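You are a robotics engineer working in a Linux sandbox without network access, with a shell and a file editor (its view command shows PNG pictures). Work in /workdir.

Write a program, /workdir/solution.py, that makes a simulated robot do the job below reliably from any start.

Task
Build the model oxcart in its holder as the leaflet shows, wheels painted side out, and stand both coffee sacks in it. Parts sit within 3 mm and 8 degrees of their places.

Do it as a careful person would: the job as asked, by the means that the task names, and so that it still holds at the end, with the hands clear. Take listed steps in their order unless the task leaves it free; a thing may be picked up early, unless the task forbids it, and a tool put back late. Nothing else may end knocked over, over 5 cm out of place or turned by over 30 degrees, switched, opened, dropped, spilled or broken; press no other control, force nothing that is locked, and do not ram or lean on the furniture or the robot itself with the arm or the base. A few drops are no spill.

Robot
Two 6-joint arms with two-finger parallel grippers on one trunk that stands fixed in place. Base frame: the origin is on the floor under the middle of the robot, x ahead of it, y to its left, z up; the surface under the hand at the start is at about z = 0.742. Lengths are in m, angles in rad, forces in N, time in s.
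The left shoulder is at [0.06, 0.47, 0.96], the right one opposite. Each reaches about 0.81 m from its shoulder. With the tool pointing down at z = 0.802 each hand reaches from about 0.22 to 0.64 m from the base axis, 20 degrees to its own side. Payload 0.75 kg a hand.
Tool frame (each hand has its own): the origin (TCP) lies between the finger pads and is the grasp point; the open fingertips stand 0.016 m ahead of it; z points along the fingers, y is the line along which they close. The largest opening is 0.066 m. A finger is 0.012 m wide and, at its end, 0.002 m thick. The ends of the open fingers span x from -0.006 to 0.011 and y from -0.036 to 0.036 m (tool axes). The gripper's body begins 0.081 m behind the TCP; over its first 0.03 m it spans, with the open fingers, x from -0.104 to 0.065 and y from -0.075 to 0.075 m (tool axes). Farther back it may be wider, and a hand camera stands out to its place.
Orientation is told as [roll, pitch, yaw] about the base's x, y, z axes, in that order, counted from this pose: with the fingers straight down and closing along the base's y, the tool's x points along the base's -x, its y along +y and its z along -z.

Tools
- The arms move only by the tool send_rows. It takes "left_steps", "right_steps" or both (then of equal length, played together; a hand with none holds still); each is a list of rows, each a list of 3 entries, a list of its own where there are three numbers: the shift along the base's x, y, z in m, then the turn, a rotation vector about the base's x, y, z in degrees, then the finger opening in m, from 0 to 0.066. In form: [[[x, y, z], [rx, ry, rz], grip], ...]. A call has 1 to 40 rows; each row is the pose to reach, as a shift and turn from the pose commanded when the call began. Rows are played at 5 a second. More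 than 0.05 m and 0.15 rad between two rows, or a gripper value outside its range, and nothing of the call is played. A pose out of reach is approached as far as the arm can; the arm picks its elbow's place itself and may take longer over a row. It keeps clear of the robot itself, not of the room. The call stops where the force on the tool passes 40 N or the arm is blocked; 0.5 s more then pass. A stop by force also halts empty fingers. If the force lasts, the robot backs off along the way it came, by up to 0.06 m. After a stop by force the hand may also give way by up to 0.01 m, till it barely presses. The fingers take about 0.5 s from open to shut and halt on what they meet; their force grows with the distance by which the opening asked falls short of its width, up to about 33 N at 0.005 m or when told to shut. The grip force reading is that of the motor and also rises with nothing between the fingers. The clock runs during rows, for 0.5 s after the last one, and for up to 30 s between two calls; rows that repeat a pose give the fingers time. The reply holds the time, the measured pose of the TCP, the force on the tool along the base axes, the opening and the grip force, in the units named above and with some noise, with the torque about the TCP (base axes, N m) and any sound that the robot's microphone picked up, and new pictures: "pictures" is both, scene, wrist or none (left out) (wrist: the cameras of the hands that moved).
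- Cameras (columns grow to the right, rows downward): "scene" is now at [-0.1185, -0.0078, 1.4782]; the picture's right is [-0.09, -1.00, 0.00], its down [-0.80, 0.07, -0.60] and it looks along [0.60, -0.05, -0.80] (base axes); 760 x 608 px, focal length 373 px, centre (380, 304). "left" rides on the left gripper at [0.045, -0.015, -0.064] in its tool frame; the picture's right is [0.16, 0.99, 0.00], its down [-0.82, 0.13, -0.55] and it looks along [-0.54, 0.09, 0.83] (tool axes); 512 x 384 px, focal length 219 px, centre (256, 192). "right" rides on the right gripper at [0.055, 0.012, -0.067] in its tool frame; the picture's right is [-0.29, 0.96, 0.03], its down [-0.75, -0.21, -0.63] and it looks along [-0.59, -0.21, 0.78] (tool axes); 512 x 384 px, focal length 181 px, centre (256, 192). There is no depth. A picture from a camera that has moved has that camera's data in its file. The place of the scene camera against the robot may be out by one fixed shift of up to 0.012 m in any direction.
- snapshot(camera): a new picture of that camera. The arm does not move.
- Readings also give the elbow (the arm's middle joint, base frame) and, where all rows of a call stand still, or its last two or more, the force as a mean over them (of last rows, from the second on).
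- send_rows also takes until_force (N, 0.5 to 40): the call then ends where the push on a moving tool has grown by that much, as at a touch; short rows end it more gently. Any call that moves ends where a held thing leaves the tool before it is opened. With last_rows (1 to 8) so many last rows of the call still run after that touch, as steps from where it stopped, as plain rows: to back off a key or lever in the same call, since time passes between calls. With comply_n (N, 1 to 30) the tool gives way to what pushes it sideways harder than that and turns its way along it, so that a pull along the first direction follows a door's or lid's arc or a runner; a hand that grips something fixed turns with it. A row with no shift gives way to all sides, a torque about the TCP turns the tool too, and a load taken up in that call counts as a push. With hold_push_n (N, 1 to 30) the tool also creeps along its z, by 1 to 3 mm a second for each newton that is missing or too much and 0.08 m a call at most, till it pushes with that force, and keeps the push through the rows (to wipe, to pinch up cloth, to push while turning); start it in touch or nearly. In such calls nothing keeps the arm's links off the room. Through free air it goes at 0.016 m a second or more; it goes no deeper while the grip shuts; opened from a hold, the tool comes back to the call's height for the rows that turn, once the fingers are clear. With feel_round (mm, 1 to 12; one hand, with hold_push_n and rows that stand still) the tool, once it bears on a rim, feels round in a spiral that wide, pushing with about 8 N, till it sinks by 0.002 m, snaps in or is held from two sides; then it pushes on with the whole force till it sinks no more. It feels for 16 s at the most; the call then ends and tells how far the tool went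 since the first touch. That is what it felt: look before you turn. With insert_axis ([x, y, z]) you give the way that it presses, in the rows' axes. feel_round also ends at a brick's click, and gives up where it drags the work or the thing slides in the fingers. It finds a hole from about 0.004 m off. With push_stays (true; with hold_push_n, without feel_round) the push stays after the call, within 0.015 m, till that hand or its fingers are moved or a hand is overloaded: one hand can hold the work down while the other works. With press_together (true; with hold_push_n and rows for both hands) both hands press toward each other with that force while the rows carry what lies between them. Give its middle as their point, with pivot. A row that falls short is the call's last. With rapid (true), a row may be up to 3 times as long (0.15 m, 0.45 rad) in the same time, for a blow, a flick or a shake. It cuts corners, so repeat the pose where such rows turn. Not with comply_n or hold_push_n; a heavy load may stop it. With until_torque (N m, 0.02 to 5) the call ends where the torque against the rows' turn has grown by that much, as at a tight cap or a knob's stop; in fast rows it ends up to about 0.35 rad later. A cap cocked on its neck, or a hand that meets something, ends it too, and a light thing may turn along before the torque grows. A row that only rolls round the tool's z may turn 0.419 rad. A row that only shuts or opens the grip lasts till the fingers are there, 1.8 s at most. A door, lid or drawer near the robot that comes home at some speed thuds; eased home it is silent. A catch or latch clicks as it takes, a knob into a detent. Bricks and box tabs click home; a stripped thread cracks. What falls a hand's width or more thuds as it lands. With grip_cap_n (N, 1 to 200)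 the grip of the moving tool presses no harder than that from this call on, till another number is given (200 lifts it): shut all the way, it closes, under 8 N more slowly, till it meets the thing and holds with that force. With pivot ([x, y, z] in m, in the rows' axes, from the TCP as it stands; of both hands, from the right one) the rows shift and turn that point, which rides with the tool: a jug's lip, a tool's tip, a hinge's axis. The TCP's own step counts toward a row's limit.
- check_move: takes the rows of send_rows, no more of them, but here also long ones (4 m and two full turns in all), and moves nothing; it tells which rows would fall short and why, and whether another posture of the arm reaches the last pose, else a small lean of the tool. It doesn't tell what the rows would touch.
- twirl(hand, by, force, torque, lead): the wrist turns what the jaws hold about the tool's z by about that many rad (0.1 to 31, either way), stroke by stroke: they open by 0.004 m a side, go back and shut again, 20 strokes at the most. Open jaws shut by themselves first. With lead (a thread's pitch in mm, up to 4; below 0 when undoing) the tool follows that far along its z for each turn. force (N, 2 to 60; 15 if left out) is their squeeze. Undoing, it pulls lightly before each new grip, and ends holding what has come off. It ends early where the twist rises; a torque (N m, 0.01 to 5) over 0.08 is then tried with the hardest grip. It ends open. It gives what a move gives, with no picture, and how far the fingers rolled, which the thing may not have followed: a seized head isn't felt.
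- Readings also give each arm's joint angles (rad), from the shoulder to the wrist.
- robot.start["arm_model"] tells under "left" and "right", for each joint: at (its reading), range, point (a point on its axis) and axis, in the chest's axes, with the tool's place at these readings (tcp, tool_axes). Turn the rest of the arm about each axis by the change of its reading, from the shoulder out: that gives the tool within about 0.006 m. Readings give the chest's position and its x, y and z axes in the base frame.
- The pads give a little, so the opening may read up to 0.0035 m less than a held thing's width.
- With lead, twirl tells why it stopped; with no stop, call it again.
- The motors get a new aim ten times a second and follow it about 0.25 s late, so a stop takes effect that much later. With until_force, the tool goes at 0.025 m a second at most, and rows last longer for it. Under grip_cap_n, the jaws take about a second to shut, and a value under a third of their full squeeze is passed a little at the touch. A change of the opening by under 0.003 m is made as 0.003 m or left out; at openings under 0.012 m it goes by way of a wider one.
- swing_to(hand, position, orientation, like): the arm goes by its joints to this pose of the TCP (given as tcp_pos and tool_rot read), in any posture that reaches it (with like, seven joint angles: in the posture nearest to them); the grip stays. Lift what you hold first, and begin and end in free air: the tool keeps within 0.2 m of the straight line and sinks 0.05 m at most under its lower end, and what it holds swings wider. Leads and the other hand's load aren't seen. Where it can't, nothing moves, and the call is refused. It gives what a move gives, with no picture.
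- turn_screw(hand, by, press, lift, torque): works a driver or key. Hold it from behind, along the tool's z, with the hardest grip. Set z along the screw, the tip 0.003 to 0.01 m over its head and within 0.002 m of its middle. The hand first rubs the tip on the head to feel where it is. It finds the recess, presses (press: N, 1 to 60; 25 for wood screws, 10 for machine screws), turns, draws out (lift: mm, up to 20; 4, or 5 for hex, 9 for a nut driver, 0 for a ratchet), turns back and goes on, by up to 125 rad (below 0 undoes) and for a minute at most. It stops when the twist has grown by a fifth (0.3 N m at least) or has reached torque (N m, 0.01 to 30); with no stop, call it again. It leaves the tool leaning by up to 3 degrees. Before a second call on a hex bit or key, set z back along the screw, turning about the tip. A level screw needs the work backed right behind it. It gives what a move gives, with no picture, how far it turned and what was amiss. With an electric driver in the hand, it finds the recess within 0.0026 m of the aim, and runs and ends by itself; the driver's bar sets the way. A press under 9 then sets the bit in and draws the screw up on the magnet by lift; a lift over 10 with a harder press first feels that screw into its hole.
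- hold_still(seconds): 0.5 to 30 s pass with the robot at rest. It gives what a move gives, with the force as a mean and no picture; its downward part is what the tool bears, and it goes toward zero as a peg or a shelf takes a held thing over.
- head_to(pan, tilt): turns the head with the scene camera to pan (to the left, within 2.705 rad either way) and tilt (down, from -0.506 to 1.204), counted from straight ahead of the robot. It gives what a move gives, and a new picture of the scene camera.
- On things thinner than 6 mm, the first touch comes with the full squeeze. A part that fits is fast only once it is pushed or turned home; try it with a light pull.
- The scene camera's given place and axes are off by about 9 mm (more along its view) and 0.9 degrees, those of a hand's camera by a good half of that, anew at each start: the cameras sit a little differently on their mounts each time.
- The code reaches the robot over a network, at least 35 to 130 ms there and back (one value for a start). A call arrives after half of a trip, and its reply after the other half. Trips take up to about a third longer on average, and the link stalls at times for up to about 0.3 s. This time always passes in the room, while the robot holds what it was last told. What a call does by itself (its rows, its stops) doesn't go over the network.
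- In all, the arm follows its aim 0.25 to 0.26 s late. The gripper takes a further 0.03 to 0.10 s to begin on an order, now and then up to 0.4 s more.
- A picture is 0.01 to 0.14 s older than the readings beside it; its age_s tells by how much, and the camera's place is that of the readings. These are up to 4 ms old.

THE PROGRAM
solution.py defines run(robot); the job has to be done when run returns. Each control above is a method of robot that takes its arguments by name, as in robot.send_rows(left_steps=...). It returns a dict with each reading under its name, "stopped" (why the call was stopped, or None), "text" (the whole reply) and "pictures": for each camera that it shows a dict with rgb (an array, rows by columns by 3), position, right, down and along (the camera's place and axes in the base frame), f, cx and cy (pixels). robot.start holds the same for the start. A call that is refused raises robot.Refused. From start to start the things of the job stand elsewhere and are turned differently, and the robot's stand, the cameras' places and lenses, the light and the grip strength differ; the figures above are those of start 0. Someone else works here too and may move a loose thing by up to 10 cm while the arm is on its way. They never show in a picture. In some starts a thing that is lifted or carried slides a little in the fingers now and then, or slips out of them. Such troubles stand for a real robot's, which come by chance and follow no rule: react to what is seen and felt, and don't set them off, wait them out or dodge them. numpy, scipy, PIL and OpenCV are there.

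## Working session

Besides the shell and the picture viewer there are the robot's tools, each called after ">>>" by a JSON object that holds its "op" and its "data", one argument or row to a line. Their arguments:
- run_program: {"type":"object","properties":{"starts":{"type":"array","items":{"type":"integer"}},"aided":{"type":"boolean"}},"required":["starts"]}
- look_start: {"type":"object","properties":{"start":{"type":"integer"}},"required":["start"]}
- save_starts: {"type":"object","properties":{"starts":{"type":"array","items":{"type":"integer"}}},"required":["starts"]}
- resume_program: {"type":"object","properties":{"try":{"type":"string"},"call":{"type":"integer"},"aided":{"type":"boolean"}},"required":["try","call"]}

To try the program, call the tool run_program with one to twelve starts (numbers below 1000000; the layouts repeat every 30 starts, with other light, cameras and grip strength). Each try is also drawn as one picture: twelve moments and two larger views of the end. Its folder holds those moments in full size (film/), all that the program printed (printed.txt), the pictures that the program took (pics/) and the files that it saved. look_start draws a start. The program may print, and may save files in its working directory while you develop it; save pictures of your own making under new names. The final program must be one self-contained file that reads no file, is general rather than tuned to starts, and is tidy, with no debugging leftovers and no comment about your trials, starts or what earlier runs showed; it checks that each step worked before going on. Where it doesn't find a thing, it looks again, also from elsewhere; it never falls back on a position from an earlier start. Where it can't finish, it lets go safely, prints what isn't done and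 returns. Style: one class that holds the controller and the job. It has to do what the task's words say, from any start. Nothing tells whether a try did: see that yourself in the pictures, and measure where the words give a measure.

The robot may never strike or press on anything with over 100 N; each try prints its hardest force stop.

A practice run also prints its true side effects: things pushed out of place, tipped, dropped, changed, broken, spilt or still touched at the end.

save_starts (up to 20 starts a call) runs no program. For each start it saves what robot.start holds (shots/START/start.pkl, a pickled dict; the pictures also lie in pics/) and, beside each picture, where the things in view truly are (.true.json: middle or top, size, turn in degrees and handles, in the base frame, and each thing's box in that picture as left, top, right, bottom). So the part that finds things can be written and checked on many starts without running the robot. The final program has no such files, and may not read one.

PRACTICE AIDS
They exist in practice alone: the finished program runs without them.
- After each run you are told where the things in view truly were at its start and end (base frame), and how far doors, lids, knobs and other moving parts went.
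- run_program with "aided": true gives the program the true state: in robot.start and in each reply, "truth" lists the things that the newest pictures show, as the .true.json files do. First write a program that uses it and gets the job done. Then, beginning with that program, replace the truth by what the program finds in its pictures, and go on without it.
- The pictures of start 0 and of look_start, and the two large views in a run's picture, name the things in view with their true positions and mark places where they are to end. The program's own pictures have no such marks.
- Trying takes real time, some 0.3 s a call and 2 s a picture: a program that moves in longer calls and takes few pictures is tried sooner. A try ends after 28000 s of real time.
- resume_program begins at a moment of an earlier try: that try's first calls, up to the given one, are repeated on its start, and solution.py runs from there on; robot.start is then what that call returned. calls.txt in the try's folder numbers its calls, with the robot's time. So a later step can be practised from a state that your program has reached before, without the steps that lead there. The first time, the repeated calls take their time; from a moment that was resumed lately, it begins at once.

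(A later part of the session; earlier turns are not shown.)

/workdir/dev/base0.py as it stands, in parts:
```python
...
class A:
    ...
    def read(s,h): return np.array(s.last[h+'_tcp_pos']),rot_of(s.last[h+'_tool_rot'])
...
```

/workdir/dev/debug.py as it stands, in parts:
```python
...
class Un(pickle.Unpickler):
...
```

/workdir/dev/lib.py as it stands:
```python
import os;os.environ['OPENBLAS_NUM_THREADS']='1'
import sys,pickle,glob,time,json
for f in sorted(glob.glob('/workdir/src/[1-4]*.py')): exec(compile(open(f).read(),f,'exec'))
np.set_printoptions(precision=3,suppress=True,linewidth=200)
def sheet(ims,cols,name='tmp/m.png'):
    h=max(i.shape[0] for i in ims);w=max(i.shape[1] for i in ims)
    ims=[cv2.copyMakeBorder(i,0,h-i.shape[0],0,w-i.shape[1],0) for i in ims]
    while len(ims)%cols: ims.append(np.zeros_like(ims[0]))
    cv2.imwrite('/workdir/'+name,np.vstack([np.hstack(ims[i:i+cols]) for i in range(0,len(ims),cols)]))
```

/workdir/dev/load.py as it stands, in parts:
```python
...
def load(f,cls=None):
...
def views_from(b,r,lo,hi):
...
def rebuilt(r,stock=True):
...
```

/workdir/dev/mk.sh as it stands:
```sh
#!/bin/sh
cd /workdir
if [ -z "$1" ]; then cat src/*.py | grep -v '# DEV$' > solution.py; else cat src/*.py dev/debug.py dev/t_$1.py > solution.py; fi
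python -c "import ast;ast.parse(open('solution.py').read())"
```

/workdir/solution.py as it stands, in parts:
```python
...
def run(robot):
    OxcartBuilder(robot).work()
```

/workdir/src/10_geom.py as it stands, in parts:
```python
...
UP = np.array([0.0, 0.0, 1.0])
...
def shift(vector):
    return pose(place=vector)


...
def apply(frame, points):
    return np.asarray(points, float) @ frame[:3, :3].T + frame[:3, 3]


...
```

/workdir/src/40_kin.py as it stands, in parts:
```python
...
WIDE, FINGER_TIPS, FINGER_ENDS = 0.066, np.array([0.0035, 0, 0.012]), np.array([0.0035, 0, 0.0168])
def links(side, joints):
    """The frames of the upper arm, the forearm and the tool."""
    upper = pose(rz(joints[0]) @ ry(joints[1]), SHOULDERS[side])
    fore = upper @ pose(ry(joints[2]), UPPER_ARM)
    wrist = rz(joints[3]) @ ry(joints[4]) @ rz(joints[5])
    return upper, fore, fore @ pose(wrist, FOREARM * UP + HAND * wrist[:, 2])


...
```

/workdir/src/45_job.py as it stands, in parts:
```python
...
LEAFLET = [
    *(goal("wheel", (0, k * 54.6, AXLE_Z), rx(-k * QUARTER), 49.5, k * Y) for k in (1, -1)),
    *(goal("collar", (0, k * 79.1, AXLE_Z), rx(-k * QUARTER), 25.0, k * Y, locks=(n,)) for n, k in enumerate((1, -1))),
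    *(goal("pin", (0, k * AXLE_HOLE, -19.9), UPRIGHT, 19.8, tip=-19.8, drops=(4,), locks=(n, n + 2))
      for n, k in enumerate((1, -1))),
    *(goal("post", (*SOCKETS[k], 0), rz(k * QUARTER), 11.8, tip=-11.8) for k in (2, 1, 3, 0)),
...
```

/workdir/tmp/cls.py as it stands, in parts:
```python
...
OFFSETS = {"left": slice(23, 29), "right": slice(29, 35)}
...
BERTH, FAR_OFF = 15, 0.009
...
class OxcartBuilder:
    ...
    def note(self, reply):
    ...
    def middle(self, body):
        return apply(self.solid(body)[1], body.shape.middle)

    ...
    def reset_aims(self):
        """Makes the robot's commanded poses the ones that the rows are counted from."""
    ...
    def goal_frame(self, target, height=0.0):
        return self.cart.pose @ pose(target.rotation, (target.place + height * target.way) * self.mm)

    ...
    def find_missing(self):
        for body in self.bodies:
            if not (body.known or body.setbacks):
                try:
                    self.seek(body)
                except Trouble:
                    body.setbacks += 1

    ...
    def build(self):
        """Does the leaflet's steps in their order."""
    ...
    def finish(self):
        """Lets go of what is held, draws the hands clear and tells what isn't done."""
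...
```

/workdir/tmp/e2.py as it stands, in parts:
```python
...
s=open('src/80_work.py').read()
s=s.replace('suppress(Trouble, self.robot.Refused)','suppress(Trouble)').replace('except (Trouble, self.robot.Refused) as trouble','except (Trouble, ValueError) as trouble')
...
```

```bash
cd /workdir && cat dev/t_res.py; cat dev/debug.py | cut -c1-220; cat > tmp/a.py <<'E'
exec(open('/workdir/dev/load.py').read())
b=rebuilt('050_307');o=''
print([(i,x.kind,x.known and (b.middle(x)*1e3).round()) for i,x in enumerate(b.bodies)])
for v in views_from(b,'050_307',66,700):
    q=v.read[v.camera];p=apply(links(v.camera,q+b.tuning[OFFSETS[v.camera]])[2],FINGER_TIPS)*1e3
    if v.call>590 or p[2]<780: o+='%d%s(%d,%d,%d) '%(v.call,v.camera[0],*p)
print(o)
E
OPENBLAS_NUM_THREADS=1 timeout 500 python tmp/a.py
```

```text
def test(b):
    global LIMIT,UNTIL
    LIMIT,UNTIL=2,7000
    with open('/workdir/tmp/rebuilt_041_295.pkl','rb') as f: st=Un(f).load()
    vars(b).update(st);b.troubles=0;ROBOT.n=67;b.note(ROBOT.start);b.berth=BERTH
    for a in b.arms.values(): a.grip=WIDE;a.held=None
    b.reset_aims()
    x=[x for x in b.bodies if x.kind=='collar'][0]
    b.set_aside(x)
    b.finish()


# ======================= development harness
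import pickle, time, os, sys, traceback
cv2.setNumThreads(1)
try:
    import ctypes, glob as _g
    for _f in _g.glob(os.path.dirname(np.__file__)+'/../*.libs/*openblas*'):
        _l=ctypes.CDLL(_f)
        for _n in ('scipy_openblas_set_num_threads64_','scipy_openblas_set_num_threads','openblas_set_num_threads64_','openblas_set_num_threads'):
            if hasattr(_l,_n): getattr(_l,_n)(1)
except Exception: pass
np.set_printoptions(precision=2, suppress=True, linewidth=220, legacy='1.25')
class Counted:
    def __init__(s, robot): s.r=robot; s.start=robot.start; s.Refused=robot.Refused; s.n=0; s.clock=0; s.wait=0; s.truth={}
    def __getattr__(s, k):
        def f(**a):
            t=time.time(); s.n+=1; r=getattr(s.r,k)(**a); s.wait+=time.time()-t; s.clock=r.get('clock',s.clock); s.last=r
            if r.get('truth'): s.truth=r['truth']
            if r.get('stopped') or 'heard' in r.get('text',''): LOG('!!',k,r.get('stopped'),[l for l in r['text'].split('\n') if 'heard' in l or 'stopped' in l])
            return r
        return f
def LOG(*a):
    with open('log.txt','a') as f: print(f'[{ROBOT.n} {ROBOT.clock:.0f}s]',*[round(float(x),2) if isinstance(x,(float,np.floating)) else x for x in a],file=f)
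def strip(v): return Record(**{**{k:x for k,x in vars(v).items() if k not in('clear','robot')},'cache':{}})
class Pk(pickle.Pickler):
    def persistent_id(s,o):
        if isinstance(o,Record):
            for k,v in SHAPES.items():
                if v is o: return k
class Un(pickle.Unpickler):
    def persistent_load(s,k): return SHAPES[k]
def state(s): return {**{k:v for k,v in vars(s).items() if k not in('robot','seen','tried','rated')},'latest':{k:thin(v) for k,v in s.latest.items()}}
def thin(v): return Record(**{k:x for k,x in vars(v).items() if k not in('rgb','robot','cache')})
def show(c): return '>'.join(f"{s.action.__name__[0]}{s.arm.side[0].upper()}{np.arccos(-s.tool[2,2])/DEG*np.sign(s.tool[2,0]+1e-3):.0f}"+(f"d{s.drop}" if getattr(s,'drop',0) else '')+(f"!{x:.0f}" if (x:=s.cost+strain(joi
def r1(x): return np.round(x,1).tolist()
class Dev(OxcartBuilder):
    def learn_from(s, view, doubt):
        d=super().learn_from(view,doubt)
        return d
    def follow(s, arm, path, *a, **k):
        q0=s.joints(arm);super().follow(arm,path,*a,**k);T=links(arm.side,path[-1])[2]
        with open('moves.txt','a') as f: print(ROBOT.n,arm.side[0],arm.held.kind[:3] if arm.held else '-',*a,'go',r1((T-links(arm.side,q0)[2])[:3,3]*1e3),'err',r1((s.tool(arm)-T)[:3,3]*1e3),'q',r1((s.joints(arm)-path[-1]
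    def snap(s, camera):
        v=super().snap(camera); v.truth=ROBOT.last.get('truth'); v.call=ROBOT.n; os.makedirs('v',exist_ok=True); cv2.imwrite('v/%d.png'%v.call,v.rgb); return v
    def look(s, body, views, doubt, guides=()):
        with open('looks.pkl','ab') as f: Pk(f).dump((ROBOT.n,state(s),body,[thin(v) for v in views],doubt,guides))
        p=body.pose; w=s.where(body)
        try: return super().look(body,views,doubt,guides)
        finally:
            r=s.seen;k=[1e3]*3+[1/DEG]*3
            LOG('  look',body.kind[:4],'%.2f/%.2f'%(r.score,r.backing),' '.join('%s%s%d:%.1f'%(x.view.camera[0],x.body.kind[0].upper(),x.count,x.score) for x in r.sights[-6:]),'d',r1(twist_between(p,body.pose)*k),'w',r1(
    def offset(s, body, target):
        o=super().offset(body,target)
        if sys._getframe(1).f_code.co_name!='look': LOG('  offset',r1(o))
        return o
    def set_grip(s, arm, opening):
        super().set_grip(arm,opening)
        if opening==0: LOG('  gap',arm.gap*1e3,'of',getattr(arm,'width',0)*1e3)
    def plan(s, body, target, aside=False):
        with open('ckpt.pkl','ab') as f: Pk(f).dump((ROBOT.n,state(s)))
        c=super().plan(body,target,aside);LOG('PLAN',([i for i,g in enumerate(LEAFLET) if g is target]+[-1])[0],body.kind,'aside'*aside,show(c),r1(s.where(body)[:3,3]*1e3));return c
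    def plan_drag(s, body, strokes, m):
        c=super().plan_drag(body,strokes,m);LOG('DRAG',m,body.kind,show([c]),r1(body.pose[:3,3]*1e3),r1(c.stroke*1e3));print('(drag)',end='');return c
    def plan_sweep(s, body, strokes, m):
        c=super().plan_sweep(body,strokes,m);LOG('DRAG sweep',m,round(np.arcsin(min(abs(c.target.rotation[2,0]),1))/DEG),body.kind,r1(body.pose[:3,3]*1e3),r1(-c.target.way*c.target.depth));print('(sweep)',end='');return 
    def press_home(s, body, step):
        LOG('PLAN press',body.kind,show([step]));print('(press)',end='');return super().press_home(body,step)
    def sag(s, target, views):
        x=super().sag(target,views)
        if x: LOG('  sag',x)
        return x
    def has_risen(s, *a):
        n=ROBOT.n;x=super().has_risen(*a);LOG('TROUBLE risen' if x else '  risen',np.array(s.tried),ROBOT.n-n);s.tried=[];return x
    def seek(s, body):
        try: return super().seek(body)
        finally: LOG('SEEK',body.kind,body.known,body.pose is None or (r1(body.pose[:3,3]*1e3),r1(body.pose[:3,2])),[(round(float(r.score),2),r.count) for r in getattr(s,'tried',[]) if hasattr(r,'score')])
    def recover(s, step):
        LOG('TROUBLE',s.trouble);del s.trouble; s.troubles=getattr(s,'troubles',0)+1
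        if s.troubles>LIMIT: raise SystemError('too many troubles')
        return super().recover(step)
    def bring(s, body, target, aside=False):
        t=getattr(s,'troubles',0);ok=super().bring(body,target,aside);t=getattr(s,'troubles',0)-t
        LOG('DONE' if ok else 'FAILED',body.kind);print(body.kind[:2]+'~'*aside+'*'*t+('' if ok else ' FAILED'),end=' ')
        if ROBOT.clock>UNTIL: raise SystemError('time')
        return ok
    def put_away(s, body):
        LOG('AWAY',body.kind);print('(away)',end='');return super().put_away(body)
    def review(s, bodies):
        with open('ckpt.pkl','ab') as f: Pk(f).dump((ROBOT.n,state(s)))
        LOG('REVIEW');return super().review(bodies)
    def take_stock(s, views):
        super().take_stock(views);LOG('stock',r1(s.tuning*1e3),[x.kind for x in s.bodies if not x.known])
        with open('stock.pkl','wb') as f: Pk(f).dump((state(s),[thin(v) for v in views]))
LIMIT,UNTIL=12,1e9
def resume(b,run,call):
    with open(f'/workdir/runs/{run}/ckpt.pkl','rb') as f:
        while True:
            n,st=Un(f).load()
            if n==call: break
    vars(b).update(st);b.troubles=0;ROBOT.n=call;b.note(ROBOT.start)
    for v in b.latest.values(): v.rgb=np.zeros((384,512,3),np.uint8)
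    for x in b.bodies:
        for k in ('home','entered'):
            g=getattr(x,k)
            if g: setattr(x,k,[t for t in LEAFLET if t.kind==g.kind and np.allclose(t.place,g.place,atol=3)][0])
def run(robot):
    global ROBOT
    ROBOT=Counted(robot); t=time.time(); b=Dev(ROBOT) if robot.start.get('clock',0)<1 else object.__new__(Dev); b.robot=ROBOT
    try: test(b)
    except Exception: LOG(traceback.format_exc()); print(traceback.format_exc()[-300:] if not isinstance(sys.exc_info()[1],SystemError) else sys.exc_info()[1])
    print(f'calls {ROBOT.n} clock {ROBOT.clock:.0f} real {time.time()-t:.0f} wait {ROBOT.wait:.0f} cpu {time.process_time():.0f}')
scale 0.995884584812199 [0.83, 0.89, 0.9, 0.93, 0.81, 0.82, 0.82, 0.55, 0.82, 0.0, 0.81, 0.87, 0.77, 0.91, 0.95, 0.96, 0.93, 0.96, 0.95, 0.73, 0.0, 0.0, 0.0, 0.73, 0.85, 0.9, 0.92]
[(0, 'base plate', array([ 38.,   0., 814.])), (1, 'cart', array([453.,  59., 779.])), (2, 'leaflet', array([ 802., -142.,  867.])), (3, 'block', array([499., 354., 750.])), (4, 'post', array([558., 409., 788.])), (5, 'post', array([537., 363., 788.])), (6, 'post', array([516., 318., 789.])), (7, 'post', array([495., 273., 788.])), (8, 'rack', array([ 574., -197.,  746.])), (9, 'side board', array([ 537., -150.,  773.])), (10, 'end board', array([ 562., -181.,  773.])), (11, 'side board', array([ 588., -212.,  773.])), (12, 'end board', array([ 613., -243.,  773.])), (13, 'wheel', array([ 331., -185.,  747.])), (14, 'wheel', array([303., 389., 747.])), (15, 'yoke', array([363., 182., 747.])), (16, 'sack', array([ 378., -332.,  771.])), (17, 'sack', array([ 460., -346.,  771.])), (18, 'collar', array([465., 123., 740.])), (19, 'collar', array([492., -26., 740.])), (20, 'pin', array([523., 204., 743.])), (21, 'pin', array([590., 208., 743.])),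 (22, 'pin', array([631., 370., 742.]))]
72l(462,127,760) 74l(464,123,743) 77l(464,121,775) 79l(275,196,778) 90r(489,-30,760) 93r(493,-26,743) 100r(494,-29,772) 103r(422,-124,771) 114l(536,205,763) 117l(531,205,741) 121l(533,203,775) 124l(300,276,776) 134l(309,387,766) 136l(301,389,751) 222r(340,-179,763) 224r(332,-184,751) 257l(302,223,768) 259l(291,211,754) 262l(280,199,743) 265l(280,199,777) 296r(405,-98,777) 298r(414,-111,757) 301r(425,-120,743) 304r(426,-118,775) 334l(632,365,761) 336l(633,362,743) 339l(633,363,775) 341l(274,199,779) 349l(278,174,779) 351l(274,187,761) 355l(274,201,742) 359l(275,201,776) 396l(304,267,762) 398l(303,276,743) 401l(304,274,776) 403l(424,-75,779) 412r(404,-72,779) 414r(417,-72,761) 417r(426,-75,745) 423r(424,-77,773) 591r(434,-34,830) 592l(458,21,891) 594l(461,20,882) 595r(434,-34,830) 597l(460,21,871) 598r(434,-34,830) 600l(460,21,864) 601r(434,-34,830) 605l(446,20,897) 606r(434,-34,830) 610r(503,-178,824) 612r(509,-174,806) 615r(514,-169,788) 625l(470,-112,897) 627l(461,-118,892) 629l(433,-128,859) 634r(559,-237,886) 636r(502,-146,917) 638r(466,-106,895) 641l(467,-110,864) 643l(479,-112,871) 645l(441,-120,836) 649r(542,-238,858) 651r(537,-163,892) 653r(459,-130,860) 656l(544,189,940) 658l(479,107,971) 660l(413,62,919) 664r(505,-8,914) 666r(483,36,952) 668r(452,45,946) 671r(553,-241,823) 673r(560,-238,806) 677r(565,-232,789) 681r(564,-233,819) 683r(564,-233,819) 686l(392,11,885) 688l(350,-39,922) 689r(411,-61,883) 692l(350,-41,906) 693r(411,-61,883) 695l(369,-45,895) 696r(411,-61,883) 698l(384,-50,885) 699r(411,-61,883) 
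```

```bash
cd /workdir && cat > dev/t_res.py <<'E'
def test(b):
    global LIMIT,UNTIL
    LIMIT,UNTIL=3,7000
    with open('/workdir/tmp/rebuilt_050_307.pkl','rb') as f: st=Un(f).load()
    vars(b).update(st);b.troubles=0;ROBOT.n=619;b.note(ROBOT.start);b.berth=BERTH
    for a in b.arms.values(): a.grip=WIDE if a.gap>.06 else a.gap;a.held=None
    b.reset_aims()
    for t,i in zip(LEAFLET,(14,13,18,19,22,20,4,5,6,7)):
        x=b.bodies[i];x.home=x.entered=t;x.stocked=None;x.pose=b.goal_frame(t)
    x=b.bodies[9];x.stocked=None;x.known=False;x.pose=shift(0.03*UP)@x.pose
    b.find_missing();print(x.known,x.stocked is x.stand,x.seat)
    b.build()
    b.finish()
E
dev/mk.sh res
```

```text
(no output)
```

>>> {"op": "resume_program", "data": {
  "try": "050_start307",
  "call": 619
}}

```text
start 307: the program ran to its end; ended at 2115 s after 457 calls; force stops 0; side effects: none; picture: runs/052_start307/film.png
truly, at the start (base frame, m): painted wheel middle [0.298, 0.39, 0.748], turned 160.0 degrees; axle collar middle [0.493, -0.022, 0.74], turned 172.0 degrees; painted wheel middle [0.335, -0.185, 0.748], turned 68.0 degrees; axle collar middle [0.463, 0.125, 0.74], turned 57.0 degrees; grooved post middle [0.553, 0.414, 0.788], turned -110.0 degrees; grooved post middle [0.533, 0.368, 0.788], turned 66.0 degrees; grooved post middle [0.512, 0.323, 0.788], turned 66.0 degrees; grooved post middle [0.492, 0.277, 0.788], turned 66.0 degrees; linchpin middle [0.589, 0.213, 0.741], turned 2.0 degrees; linchpin middle [0.52, 0.208, 0.741], turned 92.0 degrees; linchpin middle [0.626, 0.376, 0.741], turned 18.0 degrees; side board middle [0.54, -0.146, 0.772], turned -140.0 degrees; side board middle [0.591, -0.207, 0.772], turned -140.0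 degrees; end board middle [0.566, -0.177, 0.772], turned -140.0 degrees; end board middle [0.617, -0.238, 0.772], turned -140.0 degrees; ox yoke middle [0.36, 0.184, 0.747], turned -98.0 degrees
truly, at the end (base frame, m): painted wheel middle [0.51, 0.133, 0.794], turned 5.0 degrees; axle collar middle [0.524, -0.016, 0.794], turned 5.0 degrees; painted wheel middle [0.522, 0.002, 0.794], turned -175.0 degrees; axle collar middle [0.509, 0.152, 0.794], turned 5.0 degrees; grooved post middle [0.573, 0.111, 0.847], turned -172.0 degrees; grooved post middle [0.58, 0.035, 0.847], turned 93.0 degrees; grooved post middle [0.453, 0.1, 0.847], turned -85.0 degrees; grooved post middle [0.46, 0.024, 0.847], turned 5.0 degrees; linchpin middle [0.525, -0.027, 0.797], turned 117.0 degrees; linchpin middle [0.508, 0.162, 0.797], turned -72.0 degrees; side board middle [0.513, 0.105, 0.849], turned 5.0 degrees; side board middle [0.52, 0.03, 0.849], turned -174.0 degrees; end board middle [0.577, 0.073, 0.849], turned -85.0 degrees; end board middle [0.457, 0.062, 0.849], turned -85.0 degrees; ox yoke middle [0.335, 0.051, 0.811], turned -85.0 degrees; little coffee sack middle [0.491, 0.065, 0.856], turned 12.0 degrees
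True True [  3.71 -58.88   8.51]
si si en en yo pi sa sa The oxcart is built.
calls 1076 clock 2115 real 1357 wait 1155 cpu 204
```

```bash
cd /workdir && dev/mk.sh && cp solution.py tmp/final_v5.py && grep -c DEV solution.py; awk 'length>120' solution.py | wc -l
```

```text
0
0
```

>>> {"op": "run_program", "data": {
  "starts": [310,311,313,314,315,316]
}}

```text
start 310: the program ran to its end; ended at 2242 s after 1105 calls; force stops 0; side effects: none; picture: runs/053_start310/film.png
truly, at the start (base frame, m): painted wheel middle [0.33, 0.141, 0.744], turned 3.0 degrees; axle collar middle [0.568, 0.091, 0.736], turned 2.0 degrees; painted wheel middle [0.343, -0.155, 0.744], turned 120.0 degrees; axle collar middle [0.592, -0.06, 0.736], turned -95.0 degrees; grooved post middle [0.548, 0.368, 0.783], turned 77.0 degrees; grooved post middle [0.536, 0.32, 0.783], turned 77.0 degrees; grooved post middle [0.525, 0.273, 0.783], turned 77.0 degrees; grooved post middle [0.514, 0.225, 0.783], turned 77.0 degrees; linchpin middle [0.723, 0.257, 0.738], turned 167.0 degrees; linchpin middle [0.234, 0.096, 0.738], turned 89.0 degrees; linchpin middle [0.676, 0.158, 0.738], turned -167.0 degrees; side board middle [0.485, -0.178, 0.767], turned -1.0 degrees; side board middle [0.484, -0.256, 0.767], turned -1.0 degrees; end board middle [0.484, -0.217, 0.767], turned 179.0 degrees; end board middle [0.483, -0.295, 0.767], turned 179.0 degrees; ox yoke middle [0.364, 0.383, 0.743], turned 97.0 degrees
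truly, at the end (base frame, m): painted wheel middle [0.482, 0.093, 0.789], turned 178.0 degrees; axle collar middle [0.483, 0.11, 0.789], turned 178.0 degrees; painted wheel middle [0.477, -0.036, 0.789], turned -2.0 degrees; grooved post middle [0.54, 0.063, 0.841], turned 178.0 degrees; grooved post middle [0.537, -0.011, 0.841], turned 88.0 degrees; grooved post middle [0.423, 0.068, 0.841], turned -91.0 degrees; grooved post middle [0.42, -0.006, 0.841], turned -4.0 degrees; linchpin middle [0.302, 0.036, 0.807], turned -164.0 degrees; linchpin middle [0.483, 0.121, 0.792], turned 72.0 degrees; side board middle [0.479, -0.009, 0.842], turned -3.0 degrees; side board middle [0.482, 0.066, 0.842], turned 177.0 degrees; end board middle [0.538, 0.025, 0.842], turned -92.0 degrees; end board middle [0.422, 0.032, 0.842], turned 88.0 degrees; ox yoke middle [0.302, 0.036, 0.805], turned 88.0 degrees; little coffee sack middle [0.503, 0.029, 0.849], turned 80.0 degrees; little coffee sack middle [0.453, 0.03, 0.849], turned 60.0 degrees
Setback: stopped in row 6 (left hand): the held thing left the tool; the commanded pose is now the measured one.
Setback: the side board has turned in the fingers.
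Setback: the end board doesn't go in.
The oxcart is built.

start 311: the program ran to its end; ended at 2617 s after 1269 calls; force stops 0; side effects: none; picture: runs/053_start311/film.png
truly, at the start (base frame, m): painted wheel middle [0.383, 0.102, 0.75], turned 41.0 degrees; axle collar middle [0.509, -0.08, 0.743], turned -94.0 degrees; painted wheel middle [0.437, -0.19, 0.75], turned -159.0 degrees; axle collar middle [0.534, -0.214, 0.743], turned -70.0 degrees; grooved post middle [0.553, 0.355, 0.79], turned 104.0 degrees; grooved post middle [0.564, 0.308, 0.79], turned 13.0 degrees; grooved post middle [0.576, 0.261, 0.79], turned -164.0 degrees; grooved post middle [0.588, 0.214, 0.79], turned 104.0 degrees; linchpin middle [0.462, 0.459, 0.744], turned -142.0 degrees; side board middle [0.626, -0.188, 0.774], turned -1.0 degrees; side board middle [0.625, -0.266, 0.774], turned -1.0 degrees; end board middle [0.626, -0.227, 0.774], turned 179.0 degrees; end board middle [0.624, -0.305, 0.774], turned 179.0 degrees; ox yoke middle [0.368, 0.301, 0.749], turned -57.0 degrees; little coffee sack middle [0.466, -0.307, 0.773], turned 177.0 degrees; little coffee sack middle [0.45, -0.38, 0.773], turned 20.0 degrees
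truly, at the end (base frame, m): painted wheel middle [0.573, 0.084, 0.795], turned -174.0 degrees; axle collar middle [0.571, 0.101, 0.795], turned 6.0 degrees; painted wheel middle [0.587, -0.044, 0.795], turned -175.0 degrees; axle collar middle [0.589, -0.06, 0.795], turned -173.0 degrees; grooved post middle [0.634, 0.063, 0.847], turned -173.0 degrees; grooved post middle [0.518, 0.05, 0.847], turned -80.0 degrees; grooved post middle [0.642, -0.01, 0.847], turned 96.0 degrees; grooved post middle [0.526, -0.023, 0.847], turned 5.0 degrees; linchpin middle [0.405, 0.0, 0.813], turned 5.0 degrees; linchpin middle [0.59, -0.071, 0.799], turned 112.0 degrees; linchpin middle [0.569, 0.112, 0.799], turned 24.0 degrees; side board middle [0.577, 0.057, 0.849], turned -174.0 degrees; side board middle [0.584, -0.017, 0.849], turned 7.0 degrees; end board middle [0.638, 0.026, 0.849], turned -84.0 degrees; end board middle [0.523, 0.014, 0.849], turned -84.0 degrees; ox yoke middle [0.405, 0.0, 0.811], turned -85.0 degrees
Setback: the arm is held back.
Setback: the arm is held back.
Setback: the end board isn't where it was.
Setback: the end board has turned in the fingers.
Setback: the end board has turned in the fingers.
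The oxcart is built.

start 313: the program ran to its end; ended at 2098 s after 1063 calls; force stops 0; side effects: none; picture: runs/053_start313/film.png
truly, at the start (base frame, m): painted wheel middle [0.368, 0.327, 0.75], turned -18.0 degrees; axle collar middle [0.435, 0.171, 0.743], turned -121.0 degrees; painted wheel middle [0.387, -0.112, 0.75], turned 118.0 degrees; axle collar middle [0.456, -0.024, 0.743], turned -149.0 degrees; grooved post middle [0.654, 0.355, 0.791], turned 125.0 degrees; grooved post middle [0.683, 0.314, 0.791], turned -54.0 degrees; grooved post middle [0.712, 0.273, 0.791], turned 125.0 degrees; grooved post middle [0.742, 0.231, 0.791], turned 42.0 degrees; linchpin middle [0.497, 0.132, 0.744], turned -9.0 degrees; linchpin middle [0.535, 0.401, 0.744], turned 169.0 degrees; linchpin middle [0.317, 0.185, 0.744], turned 93.0 degrees; side board middle [0.584, -0.153, 0.775], turned -167.0 degrees; side board middle [0.602, -0.232, 0.775], turned -167.0 degrees; end board middle [0.593, -0.192, 0.775], turned -167.0 degrees; end board middle [0.611, -0.271, 0.775], turned -167.0 degrees; ox yoke middle [0.665, 0.46, 0.749], turned -136.0 degrees
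truly, at the end (base frame, m): painted wheel middle [0.543, 0.121, 0.798], turned 180.0 degrees; painted wheel middle [0.542, -0.014, 0.798], turned 0.0 degrees; axle collar middle [0.542, -0.031, 0.797], turned 0.0 degrees; grooved post middle [0.603, 0.015, 0.851], turned 92.0 degrees; grooved post middle [0.482, 0.092, 0.851], turned -87.0 degrees; grooved post middle [0.603, 0.092, 0.851], turned 180.0 degrees; grooved post middle [0.481, 0.015, 0.851], turned -4.0 degrees; linchpin middle [0.542, -0.042, 0.801], turned -180.0 degrees; linchpin middle [0.543, 0.149, 0.801], turned 16.0 degrees; linchpin middle [0.358, 0.054, 0.816], turned -1.0 degrees; side board middle [0.543, 0.015, 0.853], turned 179.0 degrees; side board middle [0.543, 0.092, 0.853], turned 0.0 degrees; end board middle [0.482, 0.054, 0.853], turned -90.0 degrees; end board middle [0.603, 0.054, 0.853], turned -91.0 degrees; ox yoke middle [0.358, 0.055, 0.814], turned 90.0 degrees; little coffee sack middle [0.569, 0.054, 0.86], turned -98.0 degrees
The oxcart is built.

start 314: the program ran to its end; ended at 2064 s after 1034 calls; force stops 0; side effects: none; picture: runs/053_start314/film.png
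truly, at the start (base frame, m): painted wheel middle [0.351, 0.146, 0.756], turned -23.0 degrees; axle collar middle [0.371, -0.068, 0.748], turned -160.0 degrees; painted wheel middle [0.376, -0.211, 0.756], turned -69.0 degrees; axle collar middle [0.332, -0.003, 0.748], turned 64.0 degrees; grooved post middle [0.548, 0.345, 0.8], turned 89.0 degrees; grooved post middle [0.547, 0.291, 0.8], turned 89.0 degrees; grooved post middle [0.546, 0.237, 0.8], turned 89.0 degrees; grooved post middle [0.545, 0.184, 0.8], turned 89.0 degrees; linchpin middle [0.657, 0.305, 0.75], turned 119.0 degrees; linchpin middle [0.365, 0.269, 0.75], turned 130.0 degrees; linchpin middle [0.626, 0.117, 0.75], turned 76.0 degrees; side board middle [0.518, -0.16, 0.782], turned -163.0 degrees; side board middle [0.543, -0.243, 0.782], turned -163.0 degrees; end board middle [0.53, -0.201, 0.782], turned -163.0 degrees; end board middle [0.555, -0.284, 0.782], turned -163.0 degrees; ox yoke middle [0.319, 0.379, 0.755], turned -111.0 degrees
truly, at the end (base frame, m): painted wheel middle [0.536, 0.083, 0.806], turned -179.0 degrees; axle collar middle [0.538, -0.078, 0.806], turned -179.0 degrees; painted wheel middle [0.538, -0.06, 0.806], turned -179.0 degrees; axle collar middle [0.536, 0.101, 0.806], turned 1.0 degrees; grooved post middle [0.602, -0.029, 0.863], turned 91.0 degrees; grooved post middle [0.472, 0.051, 0.863], turned -86.0 degrees; grooved post middle [0.601, 0.054, 0.863], turned -179.0 degrees; grooved post middle [0.473, -0.03, 0.863], turned -1.0 degrees; linchpin middle [0.539, -0.09, 0.81], turned 117.0 degrees; linchpin middle [0.536, 0.113, 0.81], turned 71.0 degrees; linchpin middle [0.342, 0.008, 0.826], turned -14.0 degrees; side board middle [0.537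, 0.053, 0.865], turned -179.0 degrees; side board middle [0.538, -0.029, 0.865], turned -179.0 degrees; end board middle [0.473, 0.01, 0.865], turned -89.0 degrees; end board middle [0.601, 0.014, 0.865], turned -89.0 degrees; ox yoke middle [0.341, 0.008, 0.824], turned -89.0 degrees
Setback: the collar has turned in the fingers.
Setback: the collar has turned in the fingers.
Setback: the pin isn't where it was.
The oxcart is built.

start 315: the program ran to its end; ended at 1950 s after 997 calls; force stops 0; side effects: none; picture: runs/053_start315/film.png
truly, at the start (base frame, m): painted wheel middle [0.355, 0.253, 0.756], turned -83.0 degrees; axle collar middle [0.35, 0.431, 0.749], turned 4.0 degrees; painted wheel middle [0.316, -0.122, 0.756], turned -84.0 degrees; axle collar middle [0.41, 0.04, 0.756], turned 41.0 degrees; grooved post middle [0.564, 0.359, 0.795], turned 99.0 degrees; grooved post middle [0.571, 0.312, 0.795], turned 100.0 degrees; grooved post middle [0.579, 0.265, 0.795], turned 99.0 degrees; grooved post middle [0.586, 0.218, 0.795], turned 99.0 degrees; linchpin middle [0.623, -0.091, 0.75], turned -33.0 degrees; linchpin middle [0.298, 0.099, 0.75], turned -66.0 degrees; linchpin middle [0.416, 0.133, 0.75], turned 5.0 degrees; side board middle [0.505, -0.116, 0.779], turned 15.0 degrees; side board middle [0.525, -0.19, 0.779], turned 15.0 degrees; end board middle [0.515, -0.153, 0.779], turned -165.0 degrees; end board middle [0.535, -0.227, 0.779], turned -165.0 degrees; ox yoke middle [0.296, 0.357, 0.755], turned -6.0 degrees
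truly, at the end (base frame, m): painted wheel middle [0.489, 0.084, 0.8], turned -176.0 degrees; axle collar middle [0.488, 0.1, 0.8], turned 4.0 degrees; painted wheel middle [0.497, -0.042, 0.8], turned -176.0 degrees; axle collar middle [0.499, -0.058, 0.8], turned -176.0 degrees; grooved post middle [0.548, 0.061, 0.851], turned -178.0 degrees; grooved post middle [0.433, 0.054, 0.851], turned -82.0 degrees; grooved post middle [0.552, -0.011, 0.851], turned 94.0 degrees; grooved post middle [0.438, -0.019, 0.851], turned 0.0 degrees; linchpin middle [0.499, -0.069, 0.804], turned 92.0 degrees; linchpin middle [0.32, 0.01, 0.818], turned -12.0 degrees; linchpin middle [0.487, 0.112, 0.804], turned 19.0 degrees; side board middle [0.49, 0.058, 0.853], turned 4.0 degrees; side board middle [0.495, -0.015, 0.853], turned 4.0 degrees; end board middle [0.55, 0.025, 0.853], turned -86.0 degrees; end board middle [0.437, 0.018, 0.853], turned -86.0 degrees; ox yoke middle [0.32, 0.01, 0.816], turned 94.0 degrees
The oxcart is built.

start 316: the program ran to its end; ended at 2128 s after 1055 calls; force stops 0; side effects: none; picture: runs/053_start316/film.png
truly, at the start (base frame, m): painted wheel middle [0.311, 0.121, 0.746], turned 141.0 degrees; axle collar middle [0.335, -0.063, 0.739], turned -136.0 degrees; painted wheel middle [0.3, -0.32, 0.746], turned 180.0 degrees; axle collar middle [0.209, -0.356, 0.739], turned 53.0 degrees; grooved post middle [0.617, 0.17, 0.785], turned 88.0 degrees; grooved post middle [0.615, 0.123, 0.785], turned 88.0 degrees; grooved post middle [0.614, 0.075, 0.785], turned 88.0 degrees; grooved post middle [0.612, 0.028, 0.785], turned 88.0 degrees; linchpin middle [0.425, 0.038, 0.74], turned -150.0 degrees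; linchpin middle [0.241, -0.181, 0.74], turned 123.0 degrees; side board middle [0.459, -0.263, 0.769], turned 3.0 degrees; side board middle [0.463, -0.339, 0.769], turned 3.0 degrees; end board middle [0.461, -0.301, 0.769], turned -177.0 degrees; end board middle [0.464, -0.377, 0.769], turned -177.0 degrees; ox yoke middle [0.399, 0.216, 0.745], turned -179.0 degrees; little coffee sack middle [0.339, -0.525, 0.768], turned -155.0 degrees
truly, at the end (base frame, m): painted wheel middle [0.472, -0.073, 0.79], turned -7.0 degrees; axle collar middle [0.475, -0.057, 0.79], turned -7.0 degrees; painted wheel middle [0.458, -0.199, 0.79], turned -7.0 degrees; axle collar middle [0.456, -0.215, 0.79], turned -7.0 degrees; grooved post middle [0.526, -0.106, 0.841], turned 173.0 degrees; grooved post middle [0.518, -0.178, 0.841], turned 83.0 degrees; grooved post middle [0.405, -0.165, 0.841], turned -9.0 degrees; grooved post middle [0.413, -0.093, 0.841], turned -97.0 degrees; linchpin middle [0.475, -0.047, 0.794], turned 8.0 degrees; linchpin middle [0.455, -0.225, 0.794], turned 157.0 degrees; side board middle [0.47, -0.1, 0.842], turned 173.0 degrees; side board middle [0.462, -0.172, 0.842], turned 174.0 degrees; end board middle [0.522, -0.142, 0.843], turned 83.0 degrees; end board middle [0.409, -0.128, 0.842], turned 83.0 degrees; ox yoke middle [0.294, -0.116, 0.806], turned -97.0 degrees; little coffee sack middle [0.442, -0.133, 0.849], turned -58.0 degrees
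Setback: stopped in row 20 (right hand): the held thing left the tool; the commanded pose is now the measured one.
The oxcart is built.
```

```bash
cd /workdir && python dev/meas.py <<'E'
310 w 482 93 789 477 -36 789 c 483 110 789 o 540 63 841 537 -11 841 423 68 841 420 -6 841 p 302 36 807 483 121 792 s 479 -9 842 482 66 842 e 538 25 842 422 32 842 y 302 36 805 k 503 29 849 453 30 849
311 w 573 84 795 587 -44 795 c 571 101 795 589 -60 795 o 634 63 847 518 50 847 642 -10 847 526 -23 847 p 405 0 813 590 -71 799 569 112 799 s 577 57 849 584 -17 849 e 638 26 849 523 14 849 y 405 0 811
313 w 543 121 798 542 -14 798 c 542 -31 797 o 603 15 851 482 92 851 603 92 851 481 15 851 p 542 -42 801 543 149 801 358 54 816 s 543 15 853 543 92 853 e 482 54 853 603 54 853 y 358 55 814 k 569 54 860
314 w 536 83 806 538 -60 806 c 538 -78 806 536 101 806 o 602 -29 863 472 51 863 601 54 863 473 -30 863 p 539 -90 810 536 113 810 342 8 826 s 537 53 865 538 -29 865 e 473 10 865 601 14 865 y 341 8 824
315 w 489 84 800 497 -42 800 c 488 100 800 499 -58 800 o 548 61 851 433 54 851 552 -11 851 438 -19 851 p 499 -69 804 320 10 818 487 112 804 s 490 58 853 495 -15 853 e 550 25 853 437 18 853 y 320 10 816
316 w 472 -73 790 458 -199 790 c 475 -57 790 456 -215 790 o 526 -106 841 518 -178 841 405 -165 841 413 -93 841 p 475 -47 794 455 -225 794 s 470 -100 842 462 -172 842 e 522 -142 843 409 -128 842 y 294 -116 806 k 442 -133 849
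E
python dev/ends.py 053_310:450,28 053_311:550,17 053_313:510,54 053_314:505,11 053_315:465,19 053_316:440,-133
```

```text
310 scale 0.970 w0.5 w0.4 c0.4 o0.6 o0.7 o0.4 o0.4 p0.4 p0.6 s1.2 s1.0 e1.4 e1.2 y0.3 k2.4 k1.6
311 scale 0.965 w0.3 w0.5 c0.8 c0.4 o0.3 o0.4 o0.1 o0.6 p0.9 p0.6 p1.2 s1.0 s0.7 e0.6 e0.6 y0.9
313 scale 1.007 w0.9 w1.0 c0.6 o0.2 o0.3 o0.4 o1.0 p0.3 p0.3 p0.4 s0.7 s0.3 e0.2 e0.7 y0.7 k0.6
314 scale 1.069 w0.4 w0.6 c0.7 c0.3 o1.0 o0.4 o0.8 o0.7 p0.3 p0.6 p1.0 s0.9 s0.3 e0.6 e1.4 y0.5
315 scale 0.949 w0.4 w0.5 c0.5 c0.8 o0.4 o0.9 o0.3 o0.8 p0.5 p0.6 p0.9 s1.0 s0.5 e0.1 e0.9 y0.6
316 scale 0.945 w0.8 w0.9 c0.5 c0.9 o0.6 o0.3 o0.3 o0.6 p1.1 p0.6 s0.7 s1.0 e0.4 e1.4 y0.9 k0.9
```

View /workdir/tmp/m.png

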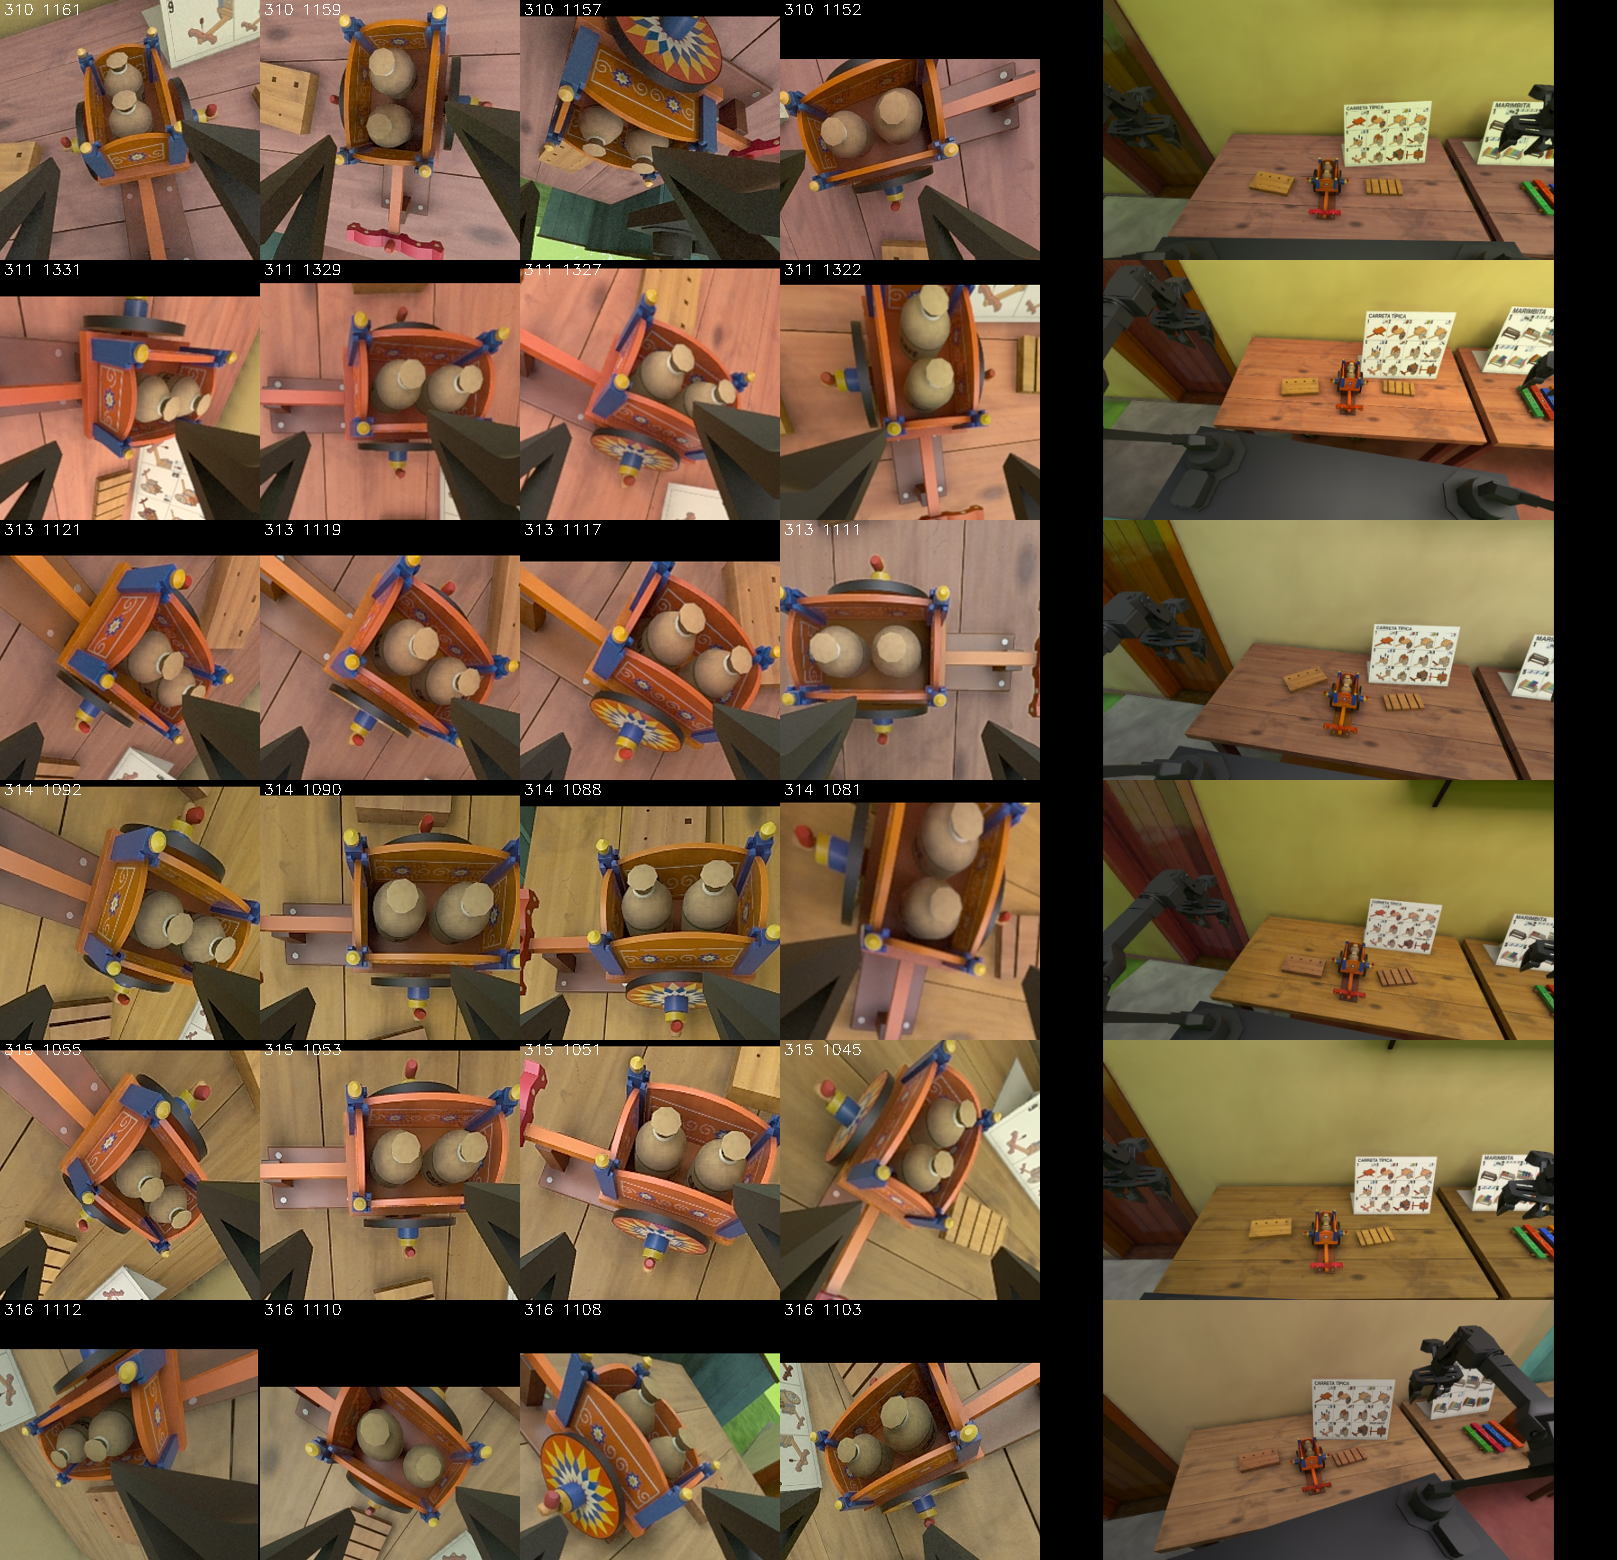

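```bash
cd /workdir && cmp solution.py tmp/final_v5.py && sed -n 1,22p solution.py; grep -n -i -E "open\(|pickle|imwrite|truth|debug|start [0-9]|earlier run|TODO" solution.py; grep -n "print(" solution.py; grep -n "^class \|^import\|^from" solution.py; python -m pyflakes solution.py 2>&1 | head -5
python - <<'E'
import subprocess,cv2,numpy as np
rows=[]
for a in ("053_316 294 -116 806 40 1020 1060 300","050_306 330 -94 824 40 1545 1590 300","050_308 274 -61 816 40 1015 1055 300"):
    subprocess.run("python dev/near.py "+a,shell=True);rows.append(cv2.imread('tmp/m.png')[:240])
cv2.imwrite('tmp/m.png',np.vstack(rows))
E
```

```text
"""Builds the model oxcart with two soft arms, guided by model-based vision."""
import contextlib
import itertools
from types import SimpleNamespace as Record

import cv2
import numpy as np
from scipy.spatial import ConvexHull

MM = 0.001
DEG = np.pi / 180
UP = np.array([0.0, 0.0, 1.0])


# ---------------------------------------------------------------- poses

def dot(a, b):
    return np.einsum("...i,...i->...", a, b)


def norm(vector):
    return np.sqrt(dot(vector, vector))
1833:    def strokes_into_the_open(self, body):
1879:        choices = self.strokes_into_the_open(body)[:2 + at_any_rate]
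2406:                print(f"Setback: {trouble}.")
2467:                print(f"A {body.kind} seems to stand a little off its place.")
2514:        print(f"Not done: {missing}." if missing else "The oxcart is built.")
2522:            print(f"Stopped: {trouble}.")
2:import contextlib
3:import itertools
4:from types import SimpleNamespace as Record
6:import cv2
7:import numpy as np
8:from scipy.spatial import ConvexHull
754:class Trouble(Exception):
758:class OxcartBuilder:
python3.13: No module named pyflakes
5 424 424
6 656 656
12 439 439
```

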